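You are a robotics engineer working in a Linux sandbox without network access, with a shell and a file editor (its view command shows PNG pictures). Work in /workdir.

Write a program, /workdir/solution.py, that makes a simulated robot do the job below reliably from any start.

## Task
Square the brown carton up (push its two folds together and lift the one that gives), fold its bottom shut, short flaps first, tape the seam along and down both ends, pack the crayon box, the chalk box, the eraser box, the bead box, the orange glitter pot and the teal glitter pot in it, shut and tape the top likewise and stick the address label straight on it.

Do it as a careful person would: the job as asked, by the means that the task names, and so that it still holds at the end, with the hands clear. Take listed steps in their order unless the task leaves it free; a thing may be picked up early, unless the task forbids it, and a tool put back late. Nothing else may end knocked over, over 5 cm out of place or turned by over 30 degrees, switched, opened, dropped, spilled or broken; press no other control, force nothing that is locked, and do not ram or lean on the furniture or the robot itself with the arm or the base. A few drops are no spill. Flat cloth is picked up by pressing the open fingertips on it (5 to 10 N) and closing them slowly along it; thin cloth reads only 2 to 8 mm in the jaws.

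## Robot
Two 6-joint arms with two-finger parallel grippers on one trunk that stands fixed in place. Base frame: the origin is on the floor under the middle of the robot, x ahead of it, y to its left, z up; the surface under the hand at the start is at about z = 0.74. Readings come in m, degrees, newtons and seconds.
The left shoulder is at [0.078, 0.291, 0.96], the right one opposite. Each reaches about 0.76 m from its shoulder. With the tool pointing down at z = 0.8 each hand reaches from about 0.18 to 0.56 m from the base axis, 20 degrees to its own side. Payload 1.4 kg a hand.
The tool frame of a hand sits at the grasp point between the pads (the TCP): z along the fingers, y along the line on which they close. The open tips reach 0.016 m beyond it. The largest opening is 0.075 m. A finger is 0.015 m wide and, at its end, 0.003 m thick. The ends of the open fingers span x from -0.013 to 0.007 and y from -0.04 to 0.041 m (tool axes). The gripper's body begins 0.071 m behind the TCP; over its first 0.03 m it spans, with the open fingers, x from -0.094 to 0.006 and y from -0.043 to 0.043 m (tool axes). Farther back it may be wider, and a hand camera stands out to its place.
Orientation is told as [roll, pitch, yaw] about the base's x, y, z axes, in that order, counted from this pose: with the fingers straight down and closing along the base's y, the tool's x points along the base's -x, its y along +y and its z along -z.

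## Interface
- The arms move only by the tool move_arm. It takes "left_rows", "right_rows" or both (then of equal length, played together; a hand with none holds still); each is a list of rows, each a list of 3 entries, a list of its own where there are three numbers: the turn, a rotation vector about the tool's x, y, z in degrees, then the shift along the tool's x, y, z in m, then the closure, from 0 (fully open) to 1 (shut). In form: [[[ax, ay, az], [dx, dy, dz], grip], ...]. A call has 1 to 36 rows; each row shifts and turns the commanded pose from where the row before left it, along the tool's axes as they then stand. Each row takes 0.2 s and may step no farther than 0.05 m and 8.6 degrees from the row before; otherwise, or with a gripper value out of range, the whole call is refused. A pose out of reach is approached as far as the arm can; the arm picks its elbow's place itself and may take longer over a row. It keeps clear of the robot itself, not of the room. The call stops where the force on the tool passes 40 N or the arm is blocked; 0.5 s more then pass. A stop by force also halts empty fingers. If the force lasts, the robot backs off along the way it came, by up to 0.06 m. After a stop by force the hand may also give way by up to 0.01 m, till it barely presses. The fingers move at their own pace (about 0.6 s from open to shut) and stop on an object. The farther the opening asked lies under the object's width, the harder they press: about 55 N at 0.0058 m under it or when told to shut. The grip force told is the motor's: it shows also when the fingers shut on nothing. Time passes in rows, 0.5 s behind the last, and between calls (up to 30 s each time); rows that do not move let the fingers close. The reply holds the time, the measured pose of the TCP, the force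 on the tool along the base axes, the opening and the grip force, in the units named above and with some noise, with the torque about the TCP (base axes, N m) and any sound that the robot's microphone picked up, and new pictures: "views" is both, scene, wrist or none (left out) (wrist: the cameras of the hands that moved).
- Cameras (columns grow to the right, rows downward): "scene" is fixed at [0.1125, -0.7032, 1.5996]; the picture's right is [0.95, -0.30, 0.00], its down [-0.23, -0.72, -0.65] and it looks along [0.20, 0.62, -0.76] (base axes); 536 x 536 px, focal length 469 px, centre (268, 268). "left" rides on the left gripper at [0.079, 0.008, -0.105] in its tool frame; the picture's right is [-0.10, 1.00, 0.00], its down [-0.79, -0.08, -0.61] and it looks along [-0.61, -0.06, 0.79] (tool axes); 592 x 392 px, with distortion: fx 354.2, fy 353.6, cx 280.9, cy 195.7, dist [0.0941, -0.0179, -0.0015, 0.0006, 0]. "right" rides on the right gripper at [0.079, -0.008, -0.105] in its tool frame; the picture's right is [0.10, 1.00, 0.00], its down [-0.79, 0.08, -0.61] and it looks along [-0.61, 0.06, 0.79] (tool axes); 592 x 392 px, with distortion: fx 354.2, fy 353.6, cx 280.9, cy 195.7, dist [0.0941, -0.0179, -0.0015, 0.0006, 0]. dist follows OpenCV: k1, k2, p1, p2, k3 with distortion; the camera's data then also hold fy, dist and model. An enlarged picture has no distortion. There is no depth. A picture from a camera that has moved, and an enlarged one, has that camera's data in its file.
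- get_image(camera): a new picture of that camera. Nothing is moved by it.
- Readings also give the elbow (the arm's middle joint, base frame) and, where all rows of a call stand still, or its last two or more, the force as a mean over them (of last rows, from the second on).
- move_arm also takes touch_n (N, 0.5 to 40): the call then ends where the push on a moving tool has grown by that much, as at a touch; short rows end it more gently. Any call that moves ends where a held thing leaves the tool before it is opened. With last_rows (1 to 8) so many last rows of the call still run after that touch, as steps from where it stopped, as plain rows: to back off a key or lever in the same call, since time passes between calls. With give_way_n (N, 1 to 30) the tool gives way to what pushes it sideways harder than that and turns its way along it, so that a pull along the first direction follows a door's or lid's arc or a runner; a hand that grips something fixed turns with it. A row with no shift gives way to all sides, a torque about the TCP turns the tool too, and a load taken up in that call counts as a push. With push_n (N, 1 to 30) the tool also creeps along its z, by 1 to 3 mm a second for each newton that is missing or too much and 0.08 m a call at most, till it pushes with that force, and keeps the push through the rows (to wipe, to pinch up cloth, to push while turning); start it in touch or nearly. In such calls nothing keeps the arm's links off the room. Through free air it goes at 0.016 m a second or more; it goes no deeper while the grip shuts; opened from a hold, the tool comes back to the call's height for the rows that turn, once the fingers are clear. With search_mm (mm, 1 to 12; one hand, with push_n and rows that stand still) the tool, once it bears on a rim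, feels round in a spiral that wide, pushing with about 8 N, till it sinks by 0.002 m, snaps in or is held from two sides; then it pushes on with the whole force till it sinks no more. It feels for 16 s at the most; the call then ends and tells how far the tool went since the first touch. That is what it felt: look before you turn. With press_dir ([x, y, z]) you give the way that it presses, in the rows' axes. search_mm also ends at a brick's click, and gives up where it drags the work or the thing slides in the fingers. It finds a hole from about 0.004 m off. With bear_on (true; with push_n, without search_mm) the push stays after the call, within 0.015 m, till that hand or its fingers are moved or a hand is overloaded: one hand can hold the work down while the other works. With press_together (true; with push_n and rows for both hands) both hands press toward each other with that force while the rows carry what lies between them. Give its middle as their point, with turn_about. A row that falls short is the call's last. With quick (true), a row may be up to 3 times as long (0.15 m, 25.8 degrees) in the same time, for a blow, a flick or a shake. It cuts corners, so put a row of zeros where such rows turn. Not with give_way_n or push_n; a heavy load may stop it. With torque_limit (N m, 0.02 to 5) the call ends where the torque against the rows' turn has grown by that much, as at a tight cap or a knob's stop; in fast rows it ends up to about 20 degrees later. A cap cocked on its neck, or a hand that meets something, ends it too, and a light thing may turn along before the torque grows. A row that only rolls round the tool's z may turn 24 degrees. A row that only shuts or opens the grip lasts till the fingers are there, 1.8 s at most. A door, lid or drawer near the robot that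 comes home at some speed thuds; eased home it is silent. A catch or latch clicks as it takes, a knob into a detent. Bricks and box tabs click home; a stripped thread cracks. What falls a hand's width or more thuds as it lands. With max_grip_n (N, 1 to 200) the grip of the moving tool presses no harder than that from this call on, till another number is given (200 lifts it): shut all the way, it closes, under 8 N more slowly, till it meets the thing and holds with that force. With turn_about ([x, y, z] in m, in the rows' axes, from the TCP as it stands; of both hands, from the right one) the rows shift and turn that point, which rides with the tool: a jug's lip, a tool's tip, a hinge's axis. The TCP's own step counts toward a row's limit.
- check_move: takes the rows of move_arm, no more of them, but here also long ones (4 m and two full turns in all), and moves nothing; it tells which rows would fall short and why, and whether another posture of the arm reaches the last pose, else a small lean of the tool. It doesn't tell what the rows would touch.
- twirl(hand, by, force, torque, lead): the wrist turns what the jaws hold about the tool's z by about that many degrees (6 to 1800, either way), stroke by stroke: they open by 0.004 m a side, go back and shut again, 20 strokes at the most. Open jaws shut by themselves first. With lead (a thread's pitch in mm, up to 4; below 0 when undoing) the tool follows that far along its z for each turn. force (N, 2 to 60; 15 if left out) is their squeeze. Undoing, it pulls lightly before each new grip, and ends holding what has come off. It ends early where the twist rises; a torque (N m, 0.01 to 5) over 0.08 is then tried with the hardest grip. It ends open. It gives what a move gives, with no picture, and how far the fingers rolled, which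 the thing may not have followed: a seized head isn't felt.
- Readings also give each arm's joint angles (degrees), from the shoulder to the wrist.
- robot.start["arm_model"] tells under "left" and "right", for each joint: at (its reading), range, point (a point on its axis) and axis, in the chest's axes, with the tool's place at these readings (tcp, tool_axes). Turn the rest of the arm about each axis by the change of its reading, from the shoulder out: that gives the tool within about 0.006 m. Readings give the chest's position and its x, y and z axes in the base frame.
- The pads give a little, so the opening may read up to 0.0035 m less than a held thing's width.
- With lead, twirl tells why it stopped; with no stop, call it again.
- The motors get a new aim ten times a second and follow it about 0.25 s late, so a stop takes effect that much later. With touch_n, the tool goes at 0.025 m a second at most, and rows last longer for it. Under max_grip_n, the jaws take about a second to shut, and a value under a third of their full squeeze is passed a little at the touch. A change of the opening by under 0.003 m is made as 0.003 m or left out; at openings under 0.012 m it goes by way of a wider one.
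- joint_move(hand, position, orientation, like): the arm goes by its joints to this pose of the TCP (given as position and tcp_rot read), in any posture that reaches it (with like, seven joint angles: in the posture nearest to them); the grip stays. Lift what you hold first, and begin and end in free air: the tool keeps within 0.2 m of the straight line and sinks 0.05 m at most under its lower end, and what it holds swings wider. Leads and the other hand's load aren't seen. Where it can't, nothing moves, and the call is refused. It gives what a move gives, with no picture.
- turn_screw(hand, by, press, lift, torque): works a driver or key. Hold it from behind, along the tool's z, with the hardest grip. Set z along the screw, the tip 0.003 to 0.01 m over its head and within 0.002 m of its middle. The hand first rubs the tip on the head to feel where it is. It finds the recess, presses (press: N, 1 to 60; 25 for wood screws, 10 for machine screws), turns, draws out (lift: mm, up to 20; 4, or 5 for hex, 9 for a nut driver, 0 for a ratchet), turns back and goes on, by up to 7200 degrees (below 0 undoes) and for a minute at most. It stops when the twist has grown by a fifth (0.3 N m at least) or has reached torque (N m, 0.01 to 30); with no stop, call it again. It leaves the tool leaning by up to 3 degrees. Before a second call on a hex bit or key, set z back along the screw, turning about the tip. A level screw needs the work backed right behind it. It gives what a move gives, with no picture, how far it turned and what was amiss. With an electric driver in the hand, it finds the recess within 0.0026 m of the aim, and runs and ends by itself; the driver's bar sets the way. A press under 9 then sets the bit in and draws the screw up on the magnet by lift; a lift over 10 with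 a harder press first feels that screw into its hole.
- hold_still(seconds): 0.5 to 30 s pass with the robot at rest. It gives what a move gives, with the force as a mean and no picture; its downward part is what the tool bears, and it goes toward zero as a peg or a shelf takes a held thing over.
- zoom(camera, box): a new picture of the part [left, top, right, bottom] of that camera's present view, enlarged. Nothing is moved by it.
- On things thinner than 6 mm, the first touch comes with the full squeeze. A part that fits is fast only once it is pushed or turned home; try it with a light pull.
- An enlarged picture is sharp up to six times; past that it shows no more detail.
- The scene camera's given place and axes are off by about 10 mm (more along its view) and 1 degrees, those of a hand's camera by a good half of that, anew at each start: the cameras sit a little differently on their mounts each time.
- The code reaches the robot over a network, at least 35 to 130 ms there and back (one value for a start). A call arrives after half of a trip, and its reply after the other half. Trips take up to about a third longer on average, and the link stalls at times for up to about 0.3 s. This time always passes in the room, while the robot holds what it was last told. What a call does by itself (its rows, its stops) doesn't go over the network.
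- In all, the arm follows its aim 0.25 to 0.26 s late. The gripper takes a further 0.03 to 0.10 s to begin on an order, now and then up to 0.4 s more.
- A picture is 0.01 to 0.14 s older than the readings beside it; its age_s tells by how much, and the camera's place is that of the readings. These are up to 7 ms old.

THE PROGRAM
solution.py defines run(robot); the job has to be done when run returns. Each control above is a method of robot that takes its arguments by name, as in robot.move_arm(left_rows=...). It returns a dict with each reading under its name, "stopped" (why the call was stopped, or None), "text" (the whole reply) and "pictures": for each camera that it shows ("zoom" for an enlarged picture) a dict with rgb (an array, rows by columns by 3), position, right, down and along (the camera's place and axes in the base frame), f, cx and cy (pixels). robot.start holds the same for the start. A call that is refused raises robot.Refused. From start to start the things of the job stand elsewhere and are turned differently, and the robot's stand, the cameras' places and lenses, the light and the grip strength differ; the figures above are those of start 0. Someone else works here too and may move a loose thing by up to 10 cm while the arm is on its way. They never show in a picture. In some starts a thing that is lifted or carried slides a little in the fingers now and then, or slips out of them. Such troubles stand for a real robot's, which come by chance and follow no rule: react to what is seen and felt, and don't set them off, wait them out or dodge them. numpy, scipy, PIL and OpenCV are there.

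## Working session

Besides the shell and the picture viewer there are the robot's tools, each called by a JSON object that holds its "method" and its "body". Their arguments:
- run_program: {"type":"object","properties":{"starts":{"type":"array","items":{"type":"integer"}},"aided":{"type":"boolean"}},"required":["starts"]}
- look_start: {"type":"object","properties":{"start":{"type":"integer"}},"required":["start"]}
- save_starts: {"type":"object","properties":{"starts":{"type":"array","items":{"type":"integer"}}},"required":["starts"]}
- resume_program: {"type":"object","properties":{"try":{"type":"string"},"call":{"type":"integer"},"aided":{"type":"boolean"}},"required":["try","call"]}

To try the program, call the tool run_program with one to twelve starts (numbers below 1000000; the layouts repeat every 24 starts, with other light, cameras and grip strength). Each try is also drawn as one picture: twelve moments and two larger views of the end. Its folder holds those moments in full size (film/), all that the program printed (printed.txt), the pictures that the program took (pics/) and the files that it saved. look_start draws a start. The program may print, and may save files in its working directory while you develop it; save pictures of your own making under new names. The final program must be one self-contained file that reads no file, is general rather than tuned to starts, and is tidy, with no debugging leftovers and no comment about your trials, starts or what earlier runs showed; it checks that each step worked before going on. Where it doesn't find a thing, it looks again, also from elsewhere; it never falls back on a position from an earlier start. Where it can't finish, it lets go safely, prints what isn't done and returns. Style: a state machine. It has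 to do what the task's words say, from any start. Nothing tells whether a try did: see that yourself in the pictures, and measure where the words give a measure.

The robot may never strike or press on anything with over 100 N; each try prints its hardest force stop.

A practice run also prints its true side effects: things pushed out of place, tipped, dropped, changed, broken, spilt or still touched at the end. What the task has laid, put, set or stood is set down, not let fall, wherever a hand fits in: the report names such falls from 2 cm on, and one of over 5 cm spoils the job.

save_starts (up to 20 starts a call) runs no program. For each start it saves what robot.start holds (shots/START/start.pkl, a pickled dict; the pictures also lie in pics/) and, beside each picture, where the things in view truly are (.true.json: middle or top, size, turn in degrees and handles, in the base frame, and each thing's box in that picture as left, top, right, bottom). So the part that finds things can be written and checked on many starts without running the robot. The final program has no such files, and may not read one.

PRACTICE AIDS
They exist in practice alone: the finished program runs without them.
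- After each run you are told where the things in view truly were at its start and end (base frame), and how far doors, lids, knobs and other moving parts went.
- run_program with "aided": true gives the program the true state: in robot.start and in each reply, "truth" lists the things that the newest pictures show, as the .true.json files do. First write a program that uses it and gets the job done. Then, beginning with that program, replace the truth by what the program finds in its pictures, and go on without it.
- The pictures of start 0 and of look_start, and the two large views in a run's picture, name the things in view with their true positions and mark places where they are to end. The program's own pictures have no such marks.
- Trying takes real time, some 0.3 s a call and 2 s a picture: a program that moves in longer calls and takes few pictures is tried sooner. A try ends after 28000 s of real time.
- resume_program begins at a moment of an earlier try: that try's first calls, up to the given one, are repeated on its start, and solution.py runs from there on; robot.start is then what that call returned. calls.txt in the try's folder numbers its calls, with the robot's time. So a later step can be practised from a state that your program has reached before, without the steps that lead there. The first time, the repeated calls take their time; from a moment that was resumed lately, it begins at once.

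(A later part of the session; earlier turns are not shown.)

{"method": "run_program", "body": {"starts": [336,337,338,339,340,341,342,343,344,345,346,347]}}

```text
start 336: the program ran to its end; ended at 1832 s after 933 calls; force stops 0; side effects: none; picture: runs/170_start336/film.png
truly, at the start (base frame, m): crayon box middle [0.272, 0.198, 0.75], turned -115.0 degrees; brown carton inside top [0.337, -0.084, 0.818], turned 14.0 degrees; chalk box middle [0.277, 0.436, 0.752], turned -82.0 degrees; eraser box middle [0.384, 0.414, 0.754], turned -60.0 degrees; bead box middle [0.553, 0.399, 0.755], turned 106.0 degrees; orange glitter pot middle [0.448, 0.275, 0.761], turned -117.0 degrees; teal glitter pot middle [0.443, 0.186, 0.761], turned -160.0 degrees; address label middle [0.406, -0.489, 0.815], turned -103.0 degrees; brown carton left wall middle [0.298, -0.053, 0.748], turned to 2.0 degrees (shut 90.0, open 0.0); brown carton left top flap middle [0.279, 0.024, 0.748], turned to 0.0 degrees (shut 90.0, open 0.0); brown carton front top flap middle [0.307, 0.036, 0.742], turned to 0.0 degrees (shut 90.0, open 0.0); brown carton left bottom flap middle [0.318, -0.13, 0.748], turned to 0.0 degrees (shut 90.0, open 0.0); brown carton front bottom flap middle [0.348, -0.127, 0.742], turned to 0.0 degrees (shut 90.0, open 0.0); brown carton back wall middle [0.473, -0.009, 0.751], turned to 178.0 degrees (shut 90.0, open 0.0); brown carton back top flap middle [0.452, 0.073, 0.751], turned to 0.0 degrees (shut 90.0, open 0.0); brown carton back bottom flap middle [0.494, -0.09, 0.751], turned to 0.0 degrees (shut 90.0, open 0.0)
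truly, at the end (base frame, m): brown carton middle [0.451, -0.123, 0.787], turned 174.0 degrees; address label middle [0.452, -0.077, 0.835], turned -95.0 degrees; label feeder middle [0.431, -0.495, 0.777], turned -103.0 degrees; red tape gun middle [0.337, -0.277, 0.769], turned 10.0 degrees
truly, parts that move: brown carton left wall turns from 90 (shut) to 0 (open) degrees: 2 at the start, 2 to 126.7 on the way, 88.9 at the end; brown carton left top flap turns from 90 (shut) to 0 (open) degrees: 0 at the start, -3.7 to 104.1 on the way, 89.9 at the end; brown carton front top flap turns from 90 (shut) to 0 (open) degrees: 0 at the start, -11.1 to 90.3 on the way, 90.1 at the end; brown carton left bottom flap turns from 90 (shut) to 0 (open) degrees: 0 at the start, -0.2 to 103 on the way, 89.7 at the end; brown carton front bottom flap turns from 90 (shut) to 0 (open) degrees: 0 at the start, -1.6 to 90.3 on the way, 90 at the end; brown carton back wall turns from 90 (shut) to 0 (open) degrees: 178 at the start, 53.3 to 178 on the way, 91.1 at the end; brown carton back top flap turns from 90 (shut) to 0 (open) degrees: 0 at the start, -0.1 to 90.3 on the way, 90.2 at the end; brown carton back bottom flap turns from 90 (shut) to 0 (open) degrees: 0 at the start, -5.9 to 90.3 on the way, 90 at the end
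The carton is packed, taped and labelled.

start 337: the program ran to its end; ended at 455 s after 283 calls; force stops 0; side effects: none; picture: runs/170_start337/film.png
truly, at the start (base frame, m): brown carton middle [0.44, 0.002, 0.742], turned -26.0 degrees; crayon box middle [0.404, 0.368, 0.75], turned -170.0 degrees; brown carton inside top [0.423, -0.033, 0.818], turned -26.0 degrees; chalk box middle [0.745, 0.254, 0.752], turned -130.0 degrees; eraser box middle [0.515, 0.347, 0.754], turned -71.0 degrees; bead box middle [0.466, 0.203, 0.755], turned 23.0 degrees; orange glitter pot middle [0.365, 0.236, 0.761], turned -97.0 degrees; teal glitter pot middle [0.307, 0.358, 0.761], turned 37.0 degrees; address label middle [0.484, -0.483, 0.815], turned -86.0 degrees; brown carton left bottom flap middle [0.378, -0.056, 0.748], turned to 0.0 degrees (shut 90.0, open 0.0); brown carton front bottom flap middle [0.403, -0.073, 0.742], turned to 0.0 degrees (shut 90.0, open 0.0); brown carton left wall middle [0.413, 0.016, 0.748], turned to 2.0 degrees (shut 90.0, open 0.0); brown carton left top flap middle [0.448, 0.087, 0.748], turned to 0.0 degrees (shut 90.0, open 0.0); brown carton back bottom flap middle [0.538, -0.139, 0.751], turned to 0.0 degrees (shut 90.0, open 0.0); red tape gun middle [0.483, -0.25, 0.769], turned -2.0 degrees; brown carton front top flap middle [0.477, 0.078, 0.742], turned to 0.0 degrees (shut 90.0, open 0.0)
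truly, at the end (base frame, m): brown carton middle [0.44, 0.002, 0.742], turned -26.0 degrees; crayon box middle [0.404, 0.368, 0.75], turned -170.0 degrees; brown carton inside top [0.423, -0.033, 0.818], turned -26.0 degrees; chalk box middle [0.745, 0.254, 0.752], turned -130.0 degrees; eraser box middle [0.515, 0.347, 0.754], turned -71.0 degrees; bead box middle [0.466, 0.203, 0.755], turned 23.0 degrees; orange glitter pot middle [0.365, 0.236, 0.761], turned -97.0 degrees; teal glitter pot middle [0.307, 0.358, 0.761], turned 37.0 degrees; address label middle [0.484, -0.483, 0.815], turned -86.0 degrees; label feeder middle [0.51, -0.481, 0.777], turned -86.0 degrees
truly, parts that move: brown carton left bottom flap turns from 90 (shut) to 0 (open) degrees: 0 at the start, 0 to 0 on the way, 0 at the end; brown carton front bottom flap turns from 90 (shut) to 0 (open) degrees: 0 at the start, 0 to 0 on the way, 0 at the end; brown carton left wall turns from 90 (shut) to 0 (open) degrees: 2 at the start, 2 to 2 on the way, 2 at the end; brown carton left top flap turns from 90 (shut) to 0 (open) degrees: 0 at the start, 0 to 0 on the way, 0 at the end; brown carton back bottom flap turns from 90 (shut) to 0 (open) degrees: 0 at the start, 0 to 0 on the way, 0 at the end; brown carton front top flap turns from 90 (shut) to 0 (open) degrees: 0 at the start, 0 to 0 on the way, 0 at the end; brown carton back top flap turns from 90 (shut) to 0 (open) degrees: 0 at the start, 0 to 0 on the way, 0 at the end; brown carton back wall turns from 90 (shut) to 0 (open) degrees: 178 at the start, 178 to 178 on the way, 178 at the end
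shift_gun: the tape gun could not be taken
shift_gun: the tape gun could not be taken
shift_gun: the tape gun could not be taken
shift_gun: the tape gun could not be taken
shift_gun: the tape gun could not be taken
shift_gun: giving up
Not done: square the carton up; fold the bottom shut and tape it; pack the crayon box; pack the chalk box; pack the eraser box; pack the bead box; pack the orange glitter pot; pack the teal glitter pot; fold the top shut and tape it; stick the label on

start 338: the program ran to its end; ended at 2202 s after 1087 calls; force stops 0; side effects: none; picture: runs/170_start338/film.png
truly, at the start (base frame, m): brown carton middle [0.333, 0.212, 0.742], turned -61.0 degrees; crayon box middle [0.295, 0.417, 0.75], turned -59.0 degrees; brown carton inside top [0.299, 0.193, 0.818], turned -61.0 degrees; chalk box middle [0.506, 0.414, 0.752], turned 155.0 degrees; eraser box middle [0.546, 0.533, 0.754], turned 162.0 degrees; bead box middle [0.392, 0.407, 0.755], turned -84.0 degrees; orange glitter pot middle [0.451, 0.524, 0.761], turned 104.0 degrees; teal glitter pot middle [0.529, 0.222, 0.761], turned -93.0 degrees; address label middle [0.281, -0.347, 0.815], turned -81.0 degrees; brown carton back bottom flap middle [0.332, 0.04, 0.751], turned to 0.0 degrees (shut 90.0, open 0.0); brown carton front bottom flap middle [0.26, 0.172, 0.742], turned to 0.0 degrees (shut 90.0, open 0.0); brown carton back wall middle [0.405, 0.08, 0.751], turned to 178.0 degrees (shut 90.0, open 0.0); brown carton left bottom flap middle [0.249, 0.2, 0.748], turned to 0.0 degrees (shut 90.0, open 0.0); brown carton left wall middle [0.319, 0.238, 0.748], turned to 2.0 degrees (shut 90.0, open 0.0); brown carton back top flap middle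 [0.479, 0.121, 0.751], turned to 0.0 degrees (shut 90.0, open 0.0); red tape gun middle [0.42, -0.154, 0.769], turned 0.0 degrees
truly, at the end (base frame, m): brown carton middle [0.537, 0.077, 0.787], turned -20.0 degrees; address label middle [0.502, -0.02, 0.835], turned -112.0 degrees; label feeder middle [0.306, -0.342, 0.777], turned -82.0 degrees
truly, parts that move: brown carton back bottom flap turns from 90 (shut) to 0 (open) degrees: 0 at the start, -10.7 to 90.3 on the way, 90 at the end; brown carton front bottom flap turns from 90 (shut) to 0 (open) degrees: 0 at the start, -11.8 to 90.3 on the way, 90 at the end; brown carton back wall turns from 90 (shut) to 0 (open) degrees: 178 at the start, 51.9 to 178 on the way, 90.3 at the end; brown carton left bottom flap turns from 90 (shut) to 0 (open) degrees: 0 at the start, -0.1 to 114.6 on the way, 89.7 at the end; brown carton left wall turns from 90 (shut) to 0 (open) degrees: 2 at the start, 2 to 128.1 on the way, 89.7 at the end; brown carton back top flap turns from 90 (shut) to 0 (open) degrees: 0 at the start, -0.1 to 90.3 on the way, 90 at the end; brown carton left top flap turns from 90 (shut) to 0 (open) degrees: 0 at the start, -3.4 to 110.6 on the way, 89.7 at the end; brown carton front top flap turns from 90 (shut) to 0 (open) degrees: 0 at the start, -0.1 to 90.3 on the way, 90.1 at the end
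make_room: stopped in row 1 (left hand): the held thing left the tool; the commanded pose is now the measured o
tape: the tape does not unwind
The carton is packed, taped and labelled.

start 339: the program ran to its end; ended at 1758 s after 897 calls; force stops 0; side effects: none; picture: runs/170_start339/film.png
truly, at the start (base frame, m): brown carton middle [0.416, 0.185, 0.742], turned -70.0 degrees; crayon box middle [0.687, 0.099, 0.75], turned -153.0 degrees; brown carton inside top [0.379, 0.172, 0.818], turned -70.0 degrees; chalk box middle [0.492, 0.379, 0.752], turned 105.0 degrees; eraser box middle [0.6, 0.267, 0.754], turned -89.0 degrees; bead box middle [0.58, 0.488, 0.755], turned -28.0 degrees; orange glitter pot middle [0.698, 0.299, 0.761], turned 99.0 degrees; teal glitter pot middle [0.648, 0.37, 0.761], turned 71.0 degrees; address label middle [0.546, -0.38, 0.815], turned -65.0 degrees; brown carton back bottom flap middle [0.389, 0.016, 0.751], turned to 0.0 degrees (shut 90.0, open 0.0); brown carton left bottom flap middle [0.331, 0.186, 0.748], turned to 0.0 degrees (shut 90.0, open 0.0); brown carton right bottom flap middle [0.403, -0.011, 0.744], turned to -0.0 degrees (shut 90.0, open 0.0); brown carton left wall middle [0.406, 0.214, 0.748], turned to 2.0 degrees (shut 90.0, open 0.0); brown carton front bottom flap middle [0.337, 0.156, 0.742], turned to 0.0 degrees (shut 90.0, open 0.0); brown carton back wall middle [0.468, 0.045, 0.751], turned to 178.0 degrees (shut 90.0, open 0.0); brown carton right wall middle [0.478, 0.016, 0.744], turned to 2.0 degrees (shut 90.0, open 0.0)
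truly, at the end (base frame, m): brown carton middle [0.427, -0.016, 0.787], turned 146.0 degrees; address label middle [0.458, 0.033, 0.835], turned 60.0 degrees
truly, parts that move: brown carton back bottom flap turns from 90 (shut) to 0 (open) degrees: 0 at the start, -8.8 to 90.3 on the way, 90 at the end; brown carton left bottom flap turns from 90 (shut) to 0 (open) degrees: 0 at the start, -0.1 to 103.3 on the way, 89.7 at the end; brown carton right bottom flap turns from 90 (shut) to 0 (open) degrees: -0 at the start, -1.1 to 114.2 on the way, 89.7 at the end; brown carton left wall turns from 90 (shut) to 0 (open) degrees: 2 at the start, 2 to 128.1 on the way, 88.7 at the end; brown carton front bottom flap turns from 90 (shut) to 0 (open) degrees: 0 at the start, -0.5 to 90.3 on the way, 90 at the end; brown carton back wall turns from 90 (shut) to 0 (open) degrees: 178 at the start, 51.9 to 178 on the way, 91.3 at the end; brown carton right wall turns from 90 (shut) to 0 (open) degrees: 2 at the start, 2 to 128.1 on the way, 88.7 at the end; brown carton left top flap turns from 90 (shut) to 0 (open) degrees: 0 at the start, -4.8 to 110 on the way, 89.8 at the end
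The carton is packed, taped and labelled.

start 340: the program ran to its end; ended at 1776 s after 881 calls; force stops 0; side effects: none; picture: runs/170_start340/film.png
truly, at the start (base frame, m): brown carton middle [0.461, 0.031, 0.742], turned -108.0 degrees; crayon box middle [0.526, 0.485, 0.75], turned -61.0 degrees; brown carton inside top [0.423, 0.043, 0.818], turned -108.0 degrees; chalk box middle [0.666, 0.34, 0.752], turned -46.0 degrees; eraser box middle [0.505, 0.237, 0.754], turned -136.0 degrees; bead box middle [0.605, 0.2, 0.755], turned 74.0 degrees; orange glitter pot middle [0.409, 0.222, 0.761], turned -4.0 degrees; teal glitter pot middle [0.52, 0.334, 0.761], turned 72.0 degrees; address label middle [0.372, -0.466, 0.815], turned -71.0 degrees; brown carton back bottom flap middle [0.335, -0.086, 0.751], turned to 0.0 degrees (shut 90.0, open 0.0); brown carton front bottom flap middle [0.381, 0.057, 0.742], turned to 0.0 degrees (shut 90.0, open 0.0); brown carton back wall middle [0.415, -0.112, 0.751], turned to 178.0 degrees (shut 90.0, open 0.0); brown carton left bottom flap middle [0.394, 0.084, 0.748], turned to 0.0 degrees (shut 90.0, open 0.0); brown carton left wall middle [0.47, 0.059, 0.748], turned to 2.0 degrees (shut 90.0, open 0.0); brown carton back top flap middle [0.495, -0.138, 0.751], turned to 0.0 degrees (shut 90.0, open 0.0); brown carton front top flap middle [0.541, 0.005, 0.742], turned to 0.0 degrees (shut 90.0, open 0.0)
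truly, at the end (base frame, m): brown carton middle [0.436, -0.126, 0.787], turned 148.0 degrees; address label middle [0.465, -0.078, 0.835], turned -119.0 degrees; label feeder middle [0.396, -0.457, 0.777], turned -71.0 degrees
truly, parts that move: brown carton back bottom flap turns from 90 (shut) to 0 (open) degrees: 0 at the start, -5.1 to 90.3 on the way, 90 at the end; brown carton front bottom flap turns from 90 (shut) to 0 (open) degrees: 0 at the start, -1.2 to 90.3 on the way, 90 at the end; brown carton back wall turns from 90 (shut) to 0 (open) degrees: 178 at the start, 52.3 to 178 on the way, 92.6 at the end; brown carton left bottom flap turns from 90 (shut) to 0 (open) degrees: 0 at the start, 0 to 104.3 on the way, 89.7 at the end; brown carton left wall turns from 90 (shut) to 0 (open) degrees: 2 at the start, 2 to 127.7 on the way, 87.4 at the end; brown carton back top flap turns from 90 (shut) to 0 (open) degrees: 0 at the start, -0.4 to 90.3 on the way, 90.2 at the end; brown carton front top flap turns from 90 (shut) to 0 (open) degrees: 0 at the start, -2.9 to 90.3 on the way, 90.2 at the end; brown carton left top flap turns from 90 (shut) to 0 (open) degrees: 0 at the start, -3.7 to 111.8 on the way, 89.9 at the end
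pack: the orange glitter pot is not held
The carton is packed, taped and labelled.

start 341: the program ran to its end; ended at 2201 s after 1096 calls; force stops 1, the hardest at 244 N; side effects: none; picture: runs/170_start341/film.png
truly, at the start (base frame, m): brown carton middle [0.463, 0.15, 0.742], turned -110.0 degrees; crayon box middle [0.489, 0.375, 0.75], turned 166.0 degrees; brown carton inside top [0.425, 0.164, 0.818], turned -110.0 degrees; chalk box middle [0.501, 0.574, 0.752], turned 168.0 degrees; eraser box middle [0.637, 0.462, 0.754], turned 22.0 degrees; bead box middle [0.387, 0.498, 0.755], turned 129.0 degrees; orange glitter pot middle [0.613, 0.331, 0.761], turned 131.0 degrees; teal glitter pot middle [0.723, 0.272, 0.761], turned 57.0 degrees; address label middle [0.466, -0.358, 0.815], turned -74.0 degrees; brown carton back bottom flap middle [0.333, 0.038, 0.751], turned to 0.0 degrees (shut 90.0, open 0.0); brown carton back wall middle [0.412, 0.009, 0.751], turned to 178.0 degrees (shut 90.0, open 0.0); brown carton left bottom flap middle [0.398, 0.206, 0.748], turned to 0.0 degrees (shut 90.0, open 0.0); brown carton front bottom flap middle [0.384, 0.179, 0.742], turned to 0.0 degrees (shut 90.0, open 0.0); brown carton back top flap middle [0.491, -0.019, 0.751], turned to 0.0 degrees (shut 90.0, open 0.0); brown carton left wall middle [0.473, 0.179, 0.748], turned to 2.0 degrees (shut 90.0, open 0.0); brown carton front top flap middle [0.541, 0.122, 0.742], turned to 0.0 degrees (shut 90.0, open 0.0)
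truly, at the end (base frame, m): brown carton middle [0.52, -0.051, 0.787], turned -167.0 degrees; address label middle [0.508, -0.007, 0.835], turned -77.0 degrees
truly, parts that move: brown carton back bottom flap turns from 90 (shut) to 0 (open) degrees: 0 at the start, -6.9 to 90.3 on the way, 90 at the end; brown carton back wall turns from 90 (shut) to 0 (open) degrees: 178 at the start, 51.3 to 178 on the way, 92.4 at the end; brown carton left bottom flap turns from 90 (shut) to 0 (open) degrees: 0 at the start, 0 to 101.4 on the way, 89.7 at the end; brown carton front bottom flap turns from 90 (shut) to 0 (open) degrees: 0 at the start, -1.3 to 90.3 on the way, 90 at the end; brown carton back top flap turns from 90 (shut) to 0 (open) degrees: 0 at the start, -0.7 to 90.3 on the way, 90.2 at the end; brown carton left wall turns from 90 (shut) to 0 (open) degrees: 2 at the start, 2 to 128.7 on the way, 87.6 at the end; brown carton front top flap turns from 90 (shut) to 0 (open) degrees: 0 at the start, 0 to 90.3 on the way, 90.2 at the end; brown carton left top flap turns from 90 (shut) to 0 (open) degrees: 0 at the start, -4 to 110.8 on the way, 89.9 at the end
tape: the tape does not unwind
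letting go: stopped in row 3 (right hand): the force on the tool passed its limit at 244 N (the readings are fro
The carton is packed, taped and labelled.

start 342: the program ran to its end; ended at 1876 s after 953 calls; force stops 0; side effects: none; picture: runs/170_start342/film.png
truly, at the start (base frame, m): brown carton middle [0.4, 0.12, 0.742], turned -90.0 degrees; crayon box middle [0.315, 0.31, 0.75], turned -4.0 degrees; brown carton inside top [0.36, 0.12, 0.818], turned -90.0 degrees; chalk box middle [0.52, 0.449, 0.752], turned -116.0 degrees; eraser box middle [0.616, 0.301, 0.754], turned 153.0 degrees; bead box middle [0.433, 0.464, 0.755], turned 103.0 degrees; orange glitter pot middle [0.578, 0.014, 0.761], turned -41.0 degrees; teal glitter pot middle [0.522, 0.315, 0.761], turned 156.0 degrees; address label middle [0.375, -0.375, 0.815], turned -90.0 degrees; brown carton back bottom flap middle [0.316, -0.03, 0.751], turned to 0.0 degrees (shut 90.0, open 0.0); brown carton back wall middle [0.4, -0.03, 0.751], turned to 178.0 degrees (shut 90.0, open 0.0); brown carton front bottom flap middle [0.316, 0.12, 0.742], turned to 0.0 degrees (shut 90.0, open 0.0); brown carton left bottom flap middle [0.32, 0.15, 0.748], turned to 0.0 degrees (shut 90.0, open 0.0); brown carton back top flap middle [0.484, -0.03, 0.751], turned to 0.0 degrees (shut 90.0, open 0.0); brown carton left wall middle [0.4, 0.15, 0.748], turned to 2.0 degrees (shut 90.0, open 0.0); red tape gun middle [0.414, -0.236, 0.769], turned 2.0 degrees
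truly, at the end (base frame, m): brown carton middle [0.476, -0.121, 0.787], turned 175.0 degrees; address label middle [0.476, -0.073, 0.835], turned -94.0 degrees; label feeder middle [0.401, -0.375, 0.777], turned -90.0 degrees
truly, parts that move: brown carton back bottom flap turns from 90 (shut) to 0 (open) degrees: 0 at the start, -4.1 to 90.3 on the way, 90 at the end; brown carton back wall turns from 90 (shut) to 0 (open) degrees: 178 at the start, 50.4 to 178 on the way, 92.5 at the end; brown carton front bottom flap turns from 90 (shut) to 0 (open) degrees: 0 at the start, -0.7 to 90.3 on the way, 90 at the end; brown carton left bottom flap turns from 90 (shut) to 0 (open) degrees: 0 at the start, -0.3 to 109.8 on the way, 89.7 at the end; brown carton back top flap turns from 90 (shut) to 0 (open) degrees: 0 at the start, -0.7 to 90.3 on the way, 90.2 at the end; brown carton left wall turns from 90 (shut) to 0 (open) degrees: 2 at the start, 2 to 129.6 on the way, 87.5 at the end; brown carton left top flap turns from 90 (shut) to 0 (open) degrees: 0 at the start, -2.3 to 111.1 on the way, 89.9 at the end; brown carton front top flap turns from 90 (shut) to 0 (open) degrees: 0 at the start, -1.3 to 90.3 on the way, 90.2 at the end
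fold: the right arm cannot reach
The carton is packed, taped and labelled.

start 343: the program ran to its end; ended at 553 s after 365 calls; force stops 0; side effects: none; picture: runs/170_start343/film.png
truly, at the start (base frame, m): brown carton middle [0.514, 0.111, 0.742], turned -87.0 degrees; crayon box middle [0.58, 0.316, 0.75], turned 96.0 degrees; brown carton inside top [0.475, 0.109, 0.819], turned -87.0 degrees; chalk box middle [0.539, 0.462, 0.752], turned -57.0 degrees; eraser box middle [0.657, 0.217, 0.754], turned -85.0 degrees; bead box middle [0.454, 0.309, 0.755], turned 95.0 degrees; orange glitter pot middle [0.365, 0.376, 0.761], turned -142.0 degrees; teal glitter pot middle [0.731, 0.396, 0.761], turned 64.0 degrees; address label middle [0.458, -0.418, 0.815], turned -70.0 degrees; brown carton back bottom flap middle [0.439, -0.043, 0.751], turned to 0.0 degrees (shut 90.0, open 0.0); brown carton right bottom flap middle [0.445, -0.073, 0.744], turned to -0.0 degrees (shut 90.0, open 0.0); brown carton front bottom flap middle [0.431, 0.106, 0.742], turned to 0.0 degrees (shut 90.0, open 0.0); brown carton left bottom flap middle [0.433, 0.137, 0.748], turned to 0.0 degrees (shut 90.0, open 0.0); brown carton back wall middle [0.523, -0.039, 0.751], turned to 178.0 degrees (shut 90.0, open 0.0); brown carton left wall middle [0.513, 0.141, 0.748], turned to 2.0 degrees (shut 90.0, open 0.0); red tape gun middle [0.484, -0.213, 0.769], turned 9.0 degrees
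truly, at the end (base frame, m): crayon box middle [0.58, 0.316, 0.75], turned 96.0 degrees; brown carton inside top [0.475, 0.109, 0.819], turned -87.0 degrees; chalk box middle [0.539, 0.462, 0.752], turned -57.0 degrees; eraser box middle [0.657, 0.217, 0.754], turned -85.0 degrees; bead box middle [0.454, 0.309, 0.755], turned 95.0 degrees; orange glitter pot middle [0.365, 0.376, 0.761], turned -142.0 degrees; teal glitter pot middle [0.731, 0.396, 0.761], turned 64.0 degrees; address label middle [0.458, -0.418, 0.815], turned -70.0 degrees; label feeder middle [0.482, -0.409, 0.777], turned -70.0 degrees
truly, parts that move: brown carton back bottom flap turns from 90 (shut) to 0 (open) degrees: 0 at the start, 0 to 0 on the way, 0 at the end; brown carton right bottom flap turns from 90 (shut) to 0 (open) degrees: -0 at the start, -0 to -0 on the way, -0 at the end; brown carton front bottom flap turns from 90 (shut) to 0 (open) degrees: 0 at the start, 0 to 0 on the way, 0 at the end; brown carton left bottom flap turns from 90 (shut) to 0 (open) degrees: 0 at the start, 0 to 0 on the way, 0 at the end; brown carton back wall turns from 90 (shut) to 0 (open) degrees: 178 at the start, 178 to 178 on the way, 178 at the end; brown carton left wall turns from 90 (shut) to 0 (open) degrees: 2 at the start, 2 to 2 on the way, 2 at the end; brown carton left top flap turns from 90 (shut) to 0 (open) degrees: 0 at the start, 0 to 0 on the way, 0 at the end; brown carton front top flap turns from 90 (shut) to 0 (open) degrees: 0 at the start, 0 to 0 on the way, 0 at the end
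calibrate: giving up
Not done: square the carton up; fold the bottom shut and tape it; pack the crayon box; pack the chalk box; pack the eraser box; pack the bead box; pack the orange glitter pot; pack the teal glitter pot; fold the top shut and tape it; stick the label on

start 344: the program ran to its end; ended at 1683 s after 838 calls; force stops 0; side effects: none; picture: runs/170_start344/film.png
truly, at the start (base frame, m): brown carton middle [0.513, 0.125, 0.742], turned -102.0 degrees; crayon box middle [0.407, 0.329, 0.75], turned -93.0 degrees; brown carton inside top [0.475, 0.133, 0.818], turned -102.0 degrees; chalk box middle [0.358, 0.453, 0.752], turned 54.0 degrees; eraser box middle [0.524, 0.337, 0.754], turned -59.0 degrees; bead box middle [0.617, 0.458, 0.755], turned -94.0 degrees; orange glitter pot middle [0.727, 0.28, 0.761], turned 168.0 degrees; teal glitter pot middle [0.449, 0.427, 0.761], turned -35.0 degrees; address label middle [0.516, -0.416, 0.815], turned -100.0 degrees; brown carton back bottom flap middle [0.4, -0.005, 0.751], turned to 0.0 degrees (shut 90.0, open 0.0); brown carton right bottom flap middle [0.398, -0.035, 0.744], turned to -0.0 degrees (shut 90.0, open 0.0); brown carton back wall middle [0.482, -0.022, 0.751], turned to 178.0 degrees (shut 90.0, open 0.0); brown carton front bottom flap middle [0.431, 0.142, 0.742], turned to 0.0 degrees (shut 90.0, open 0.0); brown carton left bottom flap middle [0.441, 0.171, 0.748], turned to 0.0 degrees (shut 90.0, open 0.0); brown carton back top flap middle [0.564, -0.04, 0.751], turned to 0.0 degrees (shut 90.0, open 0.0); brown carton left wall middle [0.52, 0.154, 0.748], turned to 2.0 degrees (shut 90.0, open 0.0)
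truly, at the end (base frame, m): brown carton middle [0.425, -0.105, 0.787], turned 139.0 degrees; address label middle [0.456, -0.069, 0.835], turned -132.0 degrees
truly, parts that move: brown carton back bottom flap turns from 90 (shut) to 0 (open) degrees: 0 at the start, -7.3 to 90.3 on the way, 90 at the end; brown carton right bottom flap turns from 90 (shut) to 0 (open) degrees: -0 at the start, -0.9 to 115.7 on the way, 89.7 at the end; brown carton back wall turns from 90 (shut) to 0 (open) degrees: 178 at the start, 51.2 to 178 on the way, 91.4 at the end; brown carton front bottom flap turns from 90 (shut) to 0 (open) degrees: 0 at the start, -0.8 to 90.1 on the way, 90 at the end; brown carton left bottom flap turns from 90 (shut) to 0 (open) degrees: 0 at the start, -0.2 to 110.2 on the way, 89.7 at the end; brown carton back top flap turns from 90 (shut) to 0 (open) degrees: 0 at the start, 0 to 90.3 on the way, 90.1 at the end; brown carton left wall turns from 90 (shut) to 0 (open) degrees: 2 at the start, 2 to 128.8 on the way, 88.6 at the end; brown carton left top flap turns from 90 (shut) to 0 (open) degrees: 0 at the start, -3.9 to 106.8 on the way, 89.8 at the end
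The carton is packed, taped and labelled.

start 345: the program ran to its end; ended at 1836 s after 942 calls; force stops 0; side effects: none; picture: runs/170_start345/film.png
truly, at the start (base frame, m): brown carton middle [0.471, 0.166, 0.742], turned -114.0 degrees; crayon box middle [0.312, 0.285, 0.75], turned -48.0 degrees; brown carton inside top [0.435, 0.182, 0.818], turned -114.0 degrees; chalk box middle [0.359, 0.392, 0.752], turned 163.0 degrees; eraser box middle [0.479, 0.35, 0.754], turned -1.0 degrees; bead box middle [0.451, 0.453, 0.755], turned 99.0 degrees; orange glitter pot middle [0.652, 0.13, 0.761], turned -167.0 degrees; teal glitter pot middle [0.654, 0.313, 0.761], turned -139.0 degrees; address label middle [0.345, -0.392, 0.815], turned -108.0 degrees; brown carton back bottom flap middle [0.335, 0.062, 0.751], turned to 0.0 degrees (shut 90.0, open 0.0); brown carton right bottom flap middle [0.326, 0.033, 0.744], turned to -0.0 degrees (shut 90.0, open 0.0); brown carton back wall middle [0.411, 0.029, 0.751], turned to 178.0 degrees (shut 90.0, open 0.0); brown carton back top flap middle [0.488, -0.005, 0.751], turned to 0.0 degrees (shut 90.0, open 0.0); brown carton front bottom flap middle [0.395, 0.2, 0.742], turned to 0.0 degrees (shut 90.0, open 0.0); brown carton left bottom flap middle [0.41, 0.226, 0.748], turned to 0.0 degrees (shut 90.0, open 0.0); brown carton left wall middle [0.483, 0.194, 0.748], turned to 2.0 degrees (shut 90.0, open 0.0)
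truly, at the end (base frame, m): brown carton middle [0.472, 0.021, 0.787], turned 148.0 degrees; brown carton inside top [0.512, 0.087, 0.748], turned 148.0 degrees; address label middle [0.5, 0.064, 0.835], turned 59.0 degrees; label feeder middle [0.363, -0.38, 0.777], turned -109.0 degrees
truly, parts that move: brown carton back bottom flap turns from 90 (shut) to 0 (open) degrees: 0 at the start, -5.8 to 90.3 on the way, 90 at the end; brown carton right bottom flap turns from 90 (shut) to 0 (open) degrees: -0 at the start, -1.8 to 119.3 on the way, 89.7 at the end; brown carton back wall turns from 90 (shut) to 0 (open) degrees: 178 at the start, 51 to 178 on the way, 91.1 at the end; brown carton back top flap turns from 90 (shut) to 0 (open) degrees: 0 at the start, 0 to 90.3 on the way, 90.2 at the end; brown carton front bottom flap turns from 90 (shut) to 0 (open) degrees: 0 at the start, -1.1 to 90.3 on the way, 90 at the end; brown carton left bottom flap turns from 90 (shut) to 0 (open) degrees: 0 at the start, 0 to 106.3 on the way, 89.7 at the end; brown carton left wall turns from 90 (shut) to 0 (open) degrees: 2 at the start, 2 to 129 on the way, 88.9 at the end; brown carton left top flap turns from 90 (shut) to 0 (open) degrees: 0 at the start, -3 to 107.1 on the way, 89.9 at the end
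The carton is packed, taped and labelled.

start 346: the program ran to its end; ended at 403 s after 214 calls; force stops 0; side effects: none; picture: runs/170_start346/film.png
truly, at the start (base frame, m): brown carton middle [0.479, -0.036, 0.742], turned -124.0 degrees; crayon box middle [0.583, 0.32, 0.75], turned 55.0 degrees; brown carton inside top [0.446, -0.015, 0.818], turned -124.0 degrees; chalk box middle [0.424, 0.419, 0.752], turned -169.0 degrees; eraser box middle [0.308, 0.052, 0.754], turned 178.0 degrees; bead box middle [0.37, 0.155, 0.755], turned 73.0 degrees; orange glitter pot middle [0.582, 0.17, 0.761], turned 123.0 degrees; teal glitter pot middle [0.346, 0.318, 0.761], turned 37.0 degrees; address label middle [0.411, -0.507, 0.815], turned -78.0 degrees; brown carton back bottom flap middle [0.326, -0.115, 0.751], turned to 0.0 degrees (shut 90.0, open 0.0); brown carton back wall middle [0.396, -0.161, 0.751], turned to 178.0 degrees (shut 90.0, open 0.0); brown carton front bottom flap middle [0.409, 0.01, 0.742], turned to 0.0 degrees (shut 90.0, open 0.0); brown carton left bottom flap middle [0.429, 0.033, 0.748], turned to 0.0 degrees (shut 90.0, open 0.0); brown carton left wall middle [0.495, -0.011, 0.748], turned to 2.0 degrees (shut 90.0, open 0.0); brown carton back top flap middle [0.466, -0.208, 0.751], turned to 0.0 degrees (shut 90.0, open 0.0); brown carton front top flap middle [0.549, -0.083, 0.742], turned to 0.0 degrees (shut 90.0, open 0.0)
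truly, at the end (base frame, m): brown carton middle [0.479, -0.036, 0.742], turned -124.0 degrees; crayon box middle [0.583, 0.32, 0.75], turned 55.0 degrees; brown carton inside top [0.446, -0.015, 0.818], turned -124.0 degrees; chalk box middle [0.424, 0.419, 0.752], turned -169.0 degrees; eraser box middle [0.308, 0.052, 0.754], turned 178.0 degrees; bead box middle [0.37, 0.155, 0.755], turned 73.0 degrees; orange glitter pot middle [0.582, 0.17, 0.761], turned 123.0 degrees; teal glitter pot middle [0.346, 0.318, 0.761], turned 37.0 degrees; address label middle [0.411, -0.507, 0.815], turned -78.0 degrees; label feeder middle [0.436, -0.501, 0.777], turned -78.0 degrees
truly, parts that move: brown carton back bottom flap turns from 90 (shut) to 0 (open) degrees: 0 at the start, 0 to 0 on the way, 0 at the end; brown carton back wall turns from 90 (shut) to 0 (open) degrees: 178 at the start, 178 to 178 on the way, 178 at the end; brown carton front bottom flap turns from 90 (shut) to 0 (open) degrees: 0 at the start, 0 to 0 on the way, 0 at the end; brown carton left bottom flap turns from 90 (shut) to 0 (open) degrees: 0 at the start, 0 to 0 on the way, 0 at the end; brown carton left wall turns from 90 (shut) to 0 (open) degrees: 2 at the start, 2 to 2 on the way, 2 at the end; brown carton back top flap turns from 90 (shut) to 0 (open) degrees: 0 at the start, 0 to 0 on the way, 0 at the end; brown carton front top flap turns from 90 (shut) to 0 (open) degrees: 0 at the start, 0 to 0 on the way, 0 at the end; brown carton left top flap turns from 90 (shut) to 0 (open) degrees: 0 at the start, 0 to 0 on the way, 0 at the end
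survey: not to be seen: orange glitter pot
survey: not to be seen: orange glitter pot
survey: not to be seen: orange glitter pot
survey: not to be seen: orange glitter pot
survey: not to be seen: orange glitter pot
survey: giving up
Not done: square the carton up; fold the bottom shut and tape it; pack the crayon box; pack the chalk box; pack the eraser box; pack the bead box; pack the orange glitter pot; pack the teal glitter pot; fold the top shut and tape it; stick the label on

start 347: the program ran to its end; ended at 1671 s after 885 calls; force stops 0; side effects: none; picture: runs/170_start347/film.png
truly, at the start (base frame, m): brown carton middle [0.503, 0.026, 0.742], turned -91.0 degrees; crayon box middle [0.52, 0.219, 0.75], turned -169.0 degrees; brown carton inside top [0.463, 0.026, 0.818], turned -91.0 degrees; chalk box middle [0.577, 0.345, 0.752], turned 80.0 degrees; eraser box middle [0.742, 0.299, 0.754], turned -5.0 degrees; bead box middle [0.739, 0.138, 0.755], turned -77.0 degrees; orange glitter pot middle [0.4, 0.392, 0.761], turned 123.0 degrees; teal glitter pot middle [0.654, 0.186, 0.761], turned 140.0 degrees; address label middle [0.608, -0.517, 0.815], turned -61.0 degrees; brown carton back bottom flap middle [0.416, -0.123, 0.751], turned to 0.0 degrees (shut 90.0, open 0.0); brown carton front bottom flap middle [0.419, 0.027, 0.742], turned to 0.0 degrees (shut 90.0, open 0.0); brown carton back wall middle [0.5, -0.124, 0.751], turned to 178.0 degrees (shut 90.0, open 0.0); brown carton left bottom flap middle [0.423, 0.057, 0.748], turned to 0.0 degrees (shut 90.0, open 0.0); brown carton left wall middle [0.503, 0.056, 0.748], turned to 2.0 degrees (shut 90.0, open 0.0); brown carton back top flap middle [0.584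, -0.126, 0.751], turned to 0.0 degrees (shut 90.0, open 0.0); brown carton front top flap middle [0.586, 0.024, 0.742], turned to 0.0 degrees (shut 90.0, open 0.0)
truly, at the end (base frame, m): brown carton middle [0.438, -0.113, 0.787], turned 143.0 degrees; address label middle [0.462, -0.072, 0.835], turned 53.0 degrees
truly, parts that move: brown carton back bottom flap turns from 90 (shut) to 0 (open) degrees: 0 at the start, -7.6 to 90.3 on the way, 90 at the end; brown carton front bottom flap turns from 90 (shut) to 0 (open) degrees: 0 at the start, -1.1 to 90.3 on the way, 90 at the end; brown carton back wall turns from 90 (shut) to 0 (open) degrees: 178 at the start, 49.9 to 178 on the way, 92.6 at the end; brown carton left bottom flap turns from 90 (shut) to 0 (open) degrees: 0 at the start, -0.1 to 104.1 on the way, 89.7 at the end; brown carton left wall turns from 90 (shut) to 0 (open) degrees: 2 at the start, 2 to 130.1 on the way, 87.4 at the end; brown carton back top flap turns from 90 (shut) to 0 (open) degrees: 0 at the start, -0.3 to 90.3 on the way, 90.2 at the end; brown carton front top flap turns from 90 (shut) to 0 (open) degrees: 0 at the start, 0 to 90.3 on the way, 90.2 at the end; brown carton left top flap turns from 90 (shut) to 0 (open) degrees: 0 at the start, -3.3 to 110.5 on the way, 89.9 at the end
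pack: the orange glitter pot is not held
The carton is packed, taped and labelled.
```

```bash
cd /workdir; d=runs/170_start341; cat $d/printed.txt; grep -n -v -E "s (move_arm|zoom|get_image|hold_still)$" $d/calls.txt | cut -c1-200; n=$(grep joint_move $d/calls.txt | head -1 | cut -d' ' -f1); sed -n "$((n-32)),$((n+3))p" $d/calls.txt | awk '{printf "%s %s %s; ", $1,$2,substr($4,1,4)}'; echo; ls $d/pics | grep png | sort -n | awk -F_ -v n=$n '$1>n-40 && $1<n+100' | tr '\n' ' '; ls $d/film | tr '\n' ' '; grep -a -l "does not unwind" runs/1[4-7]*/printed.txt
```

```text
tape: the tape does not unwind
letting go: stopped in row 3 (right hand): the force on the tool passed its limit at 244 N (the readings are fro
The carton is packed, taped and labelled.
2:2 1.7 s joint_move
4:4 4.5 s joint_move
312:312 611.1 s joint_move
315:315 617.8 s joint_move

000_left.png 000_right.png 000_scene.png 007_zoom.png 008_zoom.png 009_zoom.png 010_zoom.png 011_zoom.png 012_zoom.png 013_zoom.png 014_zoom.png 015_zoom.png 019_left.png 022_left.png 026_left.png 030_left.png 033_left.png 037_left.png 041_left.png 044_left.png 048_left.png 052_left.png 055_left.png 062_right.png 065_right.png 069_right.png 072_right.png 076_right.png 080_right.png 083_right.png 087_right.png 090_right.png 094_right.png 097_right.png 100_zoom.png 101_zoom.png 00_0s.png 01_56s.png 02_110s.png 03_199s.png 04_325s.png 05_499s.png 06_712s.png 07_930s.png 08_1159s.png 09_1448s.png 10_1796s.png 11_2201s.png runs/147_start87/printed.txt
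runs/157_start262/printed.txt
runs/170_start338/printed.txt
runs/170_start341/printed.txtsed: invalid option -- '3'
Usage: sed [OPTION]... {script-only-if-no-other-script} [input-file]...

  -n, --quiet, --silent
                 suppress automatic printing of pattern space
      --debug
                 annotate program execution
  -e script, --expression=script
                 add the script to the commands to be executed
  -f script-file, --file=script-file
                 add the contents of script-file to the commands to be executed
  --follow-symlinks
                 follow symlinks when processing in place
  -i[SUFFIX], --in-place[=SUFFIX]
                 edit files in place (makes backup if SUFFIX supplied)
  -l N, --line-length=N
                 specify the desired line-wrap length for the 'l' command
  --posix
                 disable all GNU extensions.
  -E, -r, --regexp-extended
                 use extended regular expressions in the script
                 (for portability use POSIX -E).
  -s, --separate
                 consider files as separate rather than as a single,
                 continuous long stream.
      --sandbox
                 operate in sandbox mode (disable e/r/w commands).
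  -u, --unbuffered
                 load minimal amounts of data from the input files and flush
                 the output buffers more often
  -z, --null-data
                 separate lines by NUL characters
      --help     display this help and exit
      --version  output version information and exit

If no -e, --expression, -f, or --file option is given, then the first
non-option argument is taken as the sed script to interpret.  All
remaining arguments are names of input files; if no input files are
specified, then the standard input is read.

GNU sed home page: <https://www.gnu.org/software/sed/>.
General help using GNU software: <https://www.gnu.org/gethelp/>.
```

```bash
cd /workdir && d=runs/170_start341; sed -n 284,316p $d/calls.txt | awk '{printf "%s %s %s; ", $1,$2,substr($4,1,4)}'; echo; f=$(ls $d/pics | grep png | sort -n | awk -F_ '$1>290 && $1<350'); echo $f; python3 - <<'E'
import sys; sys.path.insert(0,'/workdir/tmp')
E
sed -n 1,100p src/e_flat.py | grep -n "^def "; grep -n "^def \|^class " src/e_flat.py src/c_cam.py
```

```text
284 564.0 move; 285 564.1 zoom; 286 574.5 move; 287 575.5 move; 288 576.5 move; 289 577.6 move; 290 578.6 move; 291 579.6 move; 292 580.6 move; 293 581.5 move; 294 582.6 move; 295 583.5 move; 296 584.5 move; 297 585.5 move; 298 586.3 move; 299 594.9 move; 300 596.1 move; 301 597.1 move; 302 598.1 move; 303 599.1 move; 304 600.3 move; 305 601.3 move; 306 603.1 move; 307 604.7 move; 308 605.5 move; 309 606.3 move; 310 608.0 move; 311 610.1 move; 312 611.1 join; 313 615.6 move; 314 617.0 move; 315 617.8 join; 316 620.8 move; 
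301_left.png 302_zoom.png 309_left.png 310_zoom.png 318_right.png 327_zoom.png
16:def board_on_table(inner, near_inner, near_outer, outer):
21:def board_at_slit(inner, near_inner, near_outer, outer):
26:def flat_edges(camera, flat, reach, slits=True):
35:def aligned_on_flat(camera, flat, first_reach=45):
50:def spot_flat(camera):
69:def facing_of_flat(camera, flat):
79:def flat_from_edges(cameras, flat):
98:def calibration_poses(body, hand, flat, count):
src/e_flat.py:16:def board_on_table(inner, near_inner, near_outer, outer):
src/e_flat.py:21:def board_at_slit(inner, near_inner, near_outer, outer):
src/e_flat.py:26:def flat_edges(camera, flat, reach, slits=True):
src/e_flat.py:35:def aligned_on_flat(camera, flat, first_reach=45):
src/e_flat.py:50:def spot_flat(camera):
src/e_flat.py:69:def facing_of_flat(camera, flat):
src/e_flat.py:79:def flat_from_edges(cameras, flat):
src/e_flat.py:98:def calibration_poses(body, hand, flat, count):
src/e_flat.py:122:def fingertips(cameras):
src/e_flat.py:140:def calibrate(body, flat, sightings, scene):
src/c_cam.py:8:class Camera:
src/c_cam.py:91:def hsv(rgb):
src/c_cam.py:98:def coloured(rgb, hues, saturations, values=(0, 999)):
src/c_cam.py:104:def is_table(rgb):
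src/c_cam.py:108:def is_board(rgb):
src/c_cam.py:112:def colour_gains(camera, corners, before=None):
src/c_cam.py:121:def grid(low, high, step, z):
src/c_cam.py:130:def find_edges(camera, points, along, outward, reach, judge):
src/c_cam.py:154:def edge_misfit(camera, edges, frame=BASE):
src/c_cam.py:158:def strokes(segments):
```

```bash
cd /workdir && d=runs/170_start341; f=$(ls $d/pics | grep png | sort -n | awk -F_ '$1>=350 && $1<385'); echo $f; set -- $f; python3 dev/mont.py tmp/m.png 4 .75 $d/pics/318_right.png $d/pics/327_zoom.png $(for x in $1 $2 $3 $4 $5 $6; do echo $d/pics/$x; done); grep -a -B9 "does not unwind" runs/157_start262/log.txt | cut -c1-200 | head -12
```

```text
360_zoom.png 361_zoom.png 362_zoom.png 363_zoom.png 367_right.png 369_zoom.png 372_right.png 376_left.png 384_left.png
#359 t575 gun r (272,-498,745) e(0,-1,0) r(0,0,0) f(0,0,-3) w22 F6 L(10,9,-9)
   #361 carton (479,-48,861) -34 th90 (90,90,90,93) o0.91 c1.85 s0.73 |  Kb:90 Fb:90 Lb:90 Rb:90 Kw:93 Lw:87 in (481,-49,901) -34.0
  #370 (-121,-42,-15,3,0) (-116,-4,-44) trim (0,2,9)
  #371 (-116,-42,-15,5,0) (-114,-1,-47) trim (0,3,12)
  #372 (-116,-31,-15,5,0) (-113,1,-38) trim (0,2,16)
  #373 (-116,-22,-15,5,0) (-112,1,-19) trim (0,1,14)
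  #374 (-116,-15,-15,5,0) (-112,1,-19) trim (0,1,17)
#374 t597 trouble l (431,-10,920) e(3,-8,10) r(-2,-3,0) f(2,-1,-17) w70 F16 L(10,9,-10) | r (661,-142,1069) e(5,0,-23) r(0,3,-1) f(-5,2,1) w22 F8 L(3,-9,10)
   #375 trouble T(481,-49,862) -35  Kb:90 Fb:90 Lb:90 Rb:90 Kw:93 Lw:87 in (478,-46,902) -33.0
TROUBLE tape the tape does not unwind @tape:3186>begin:1936
```

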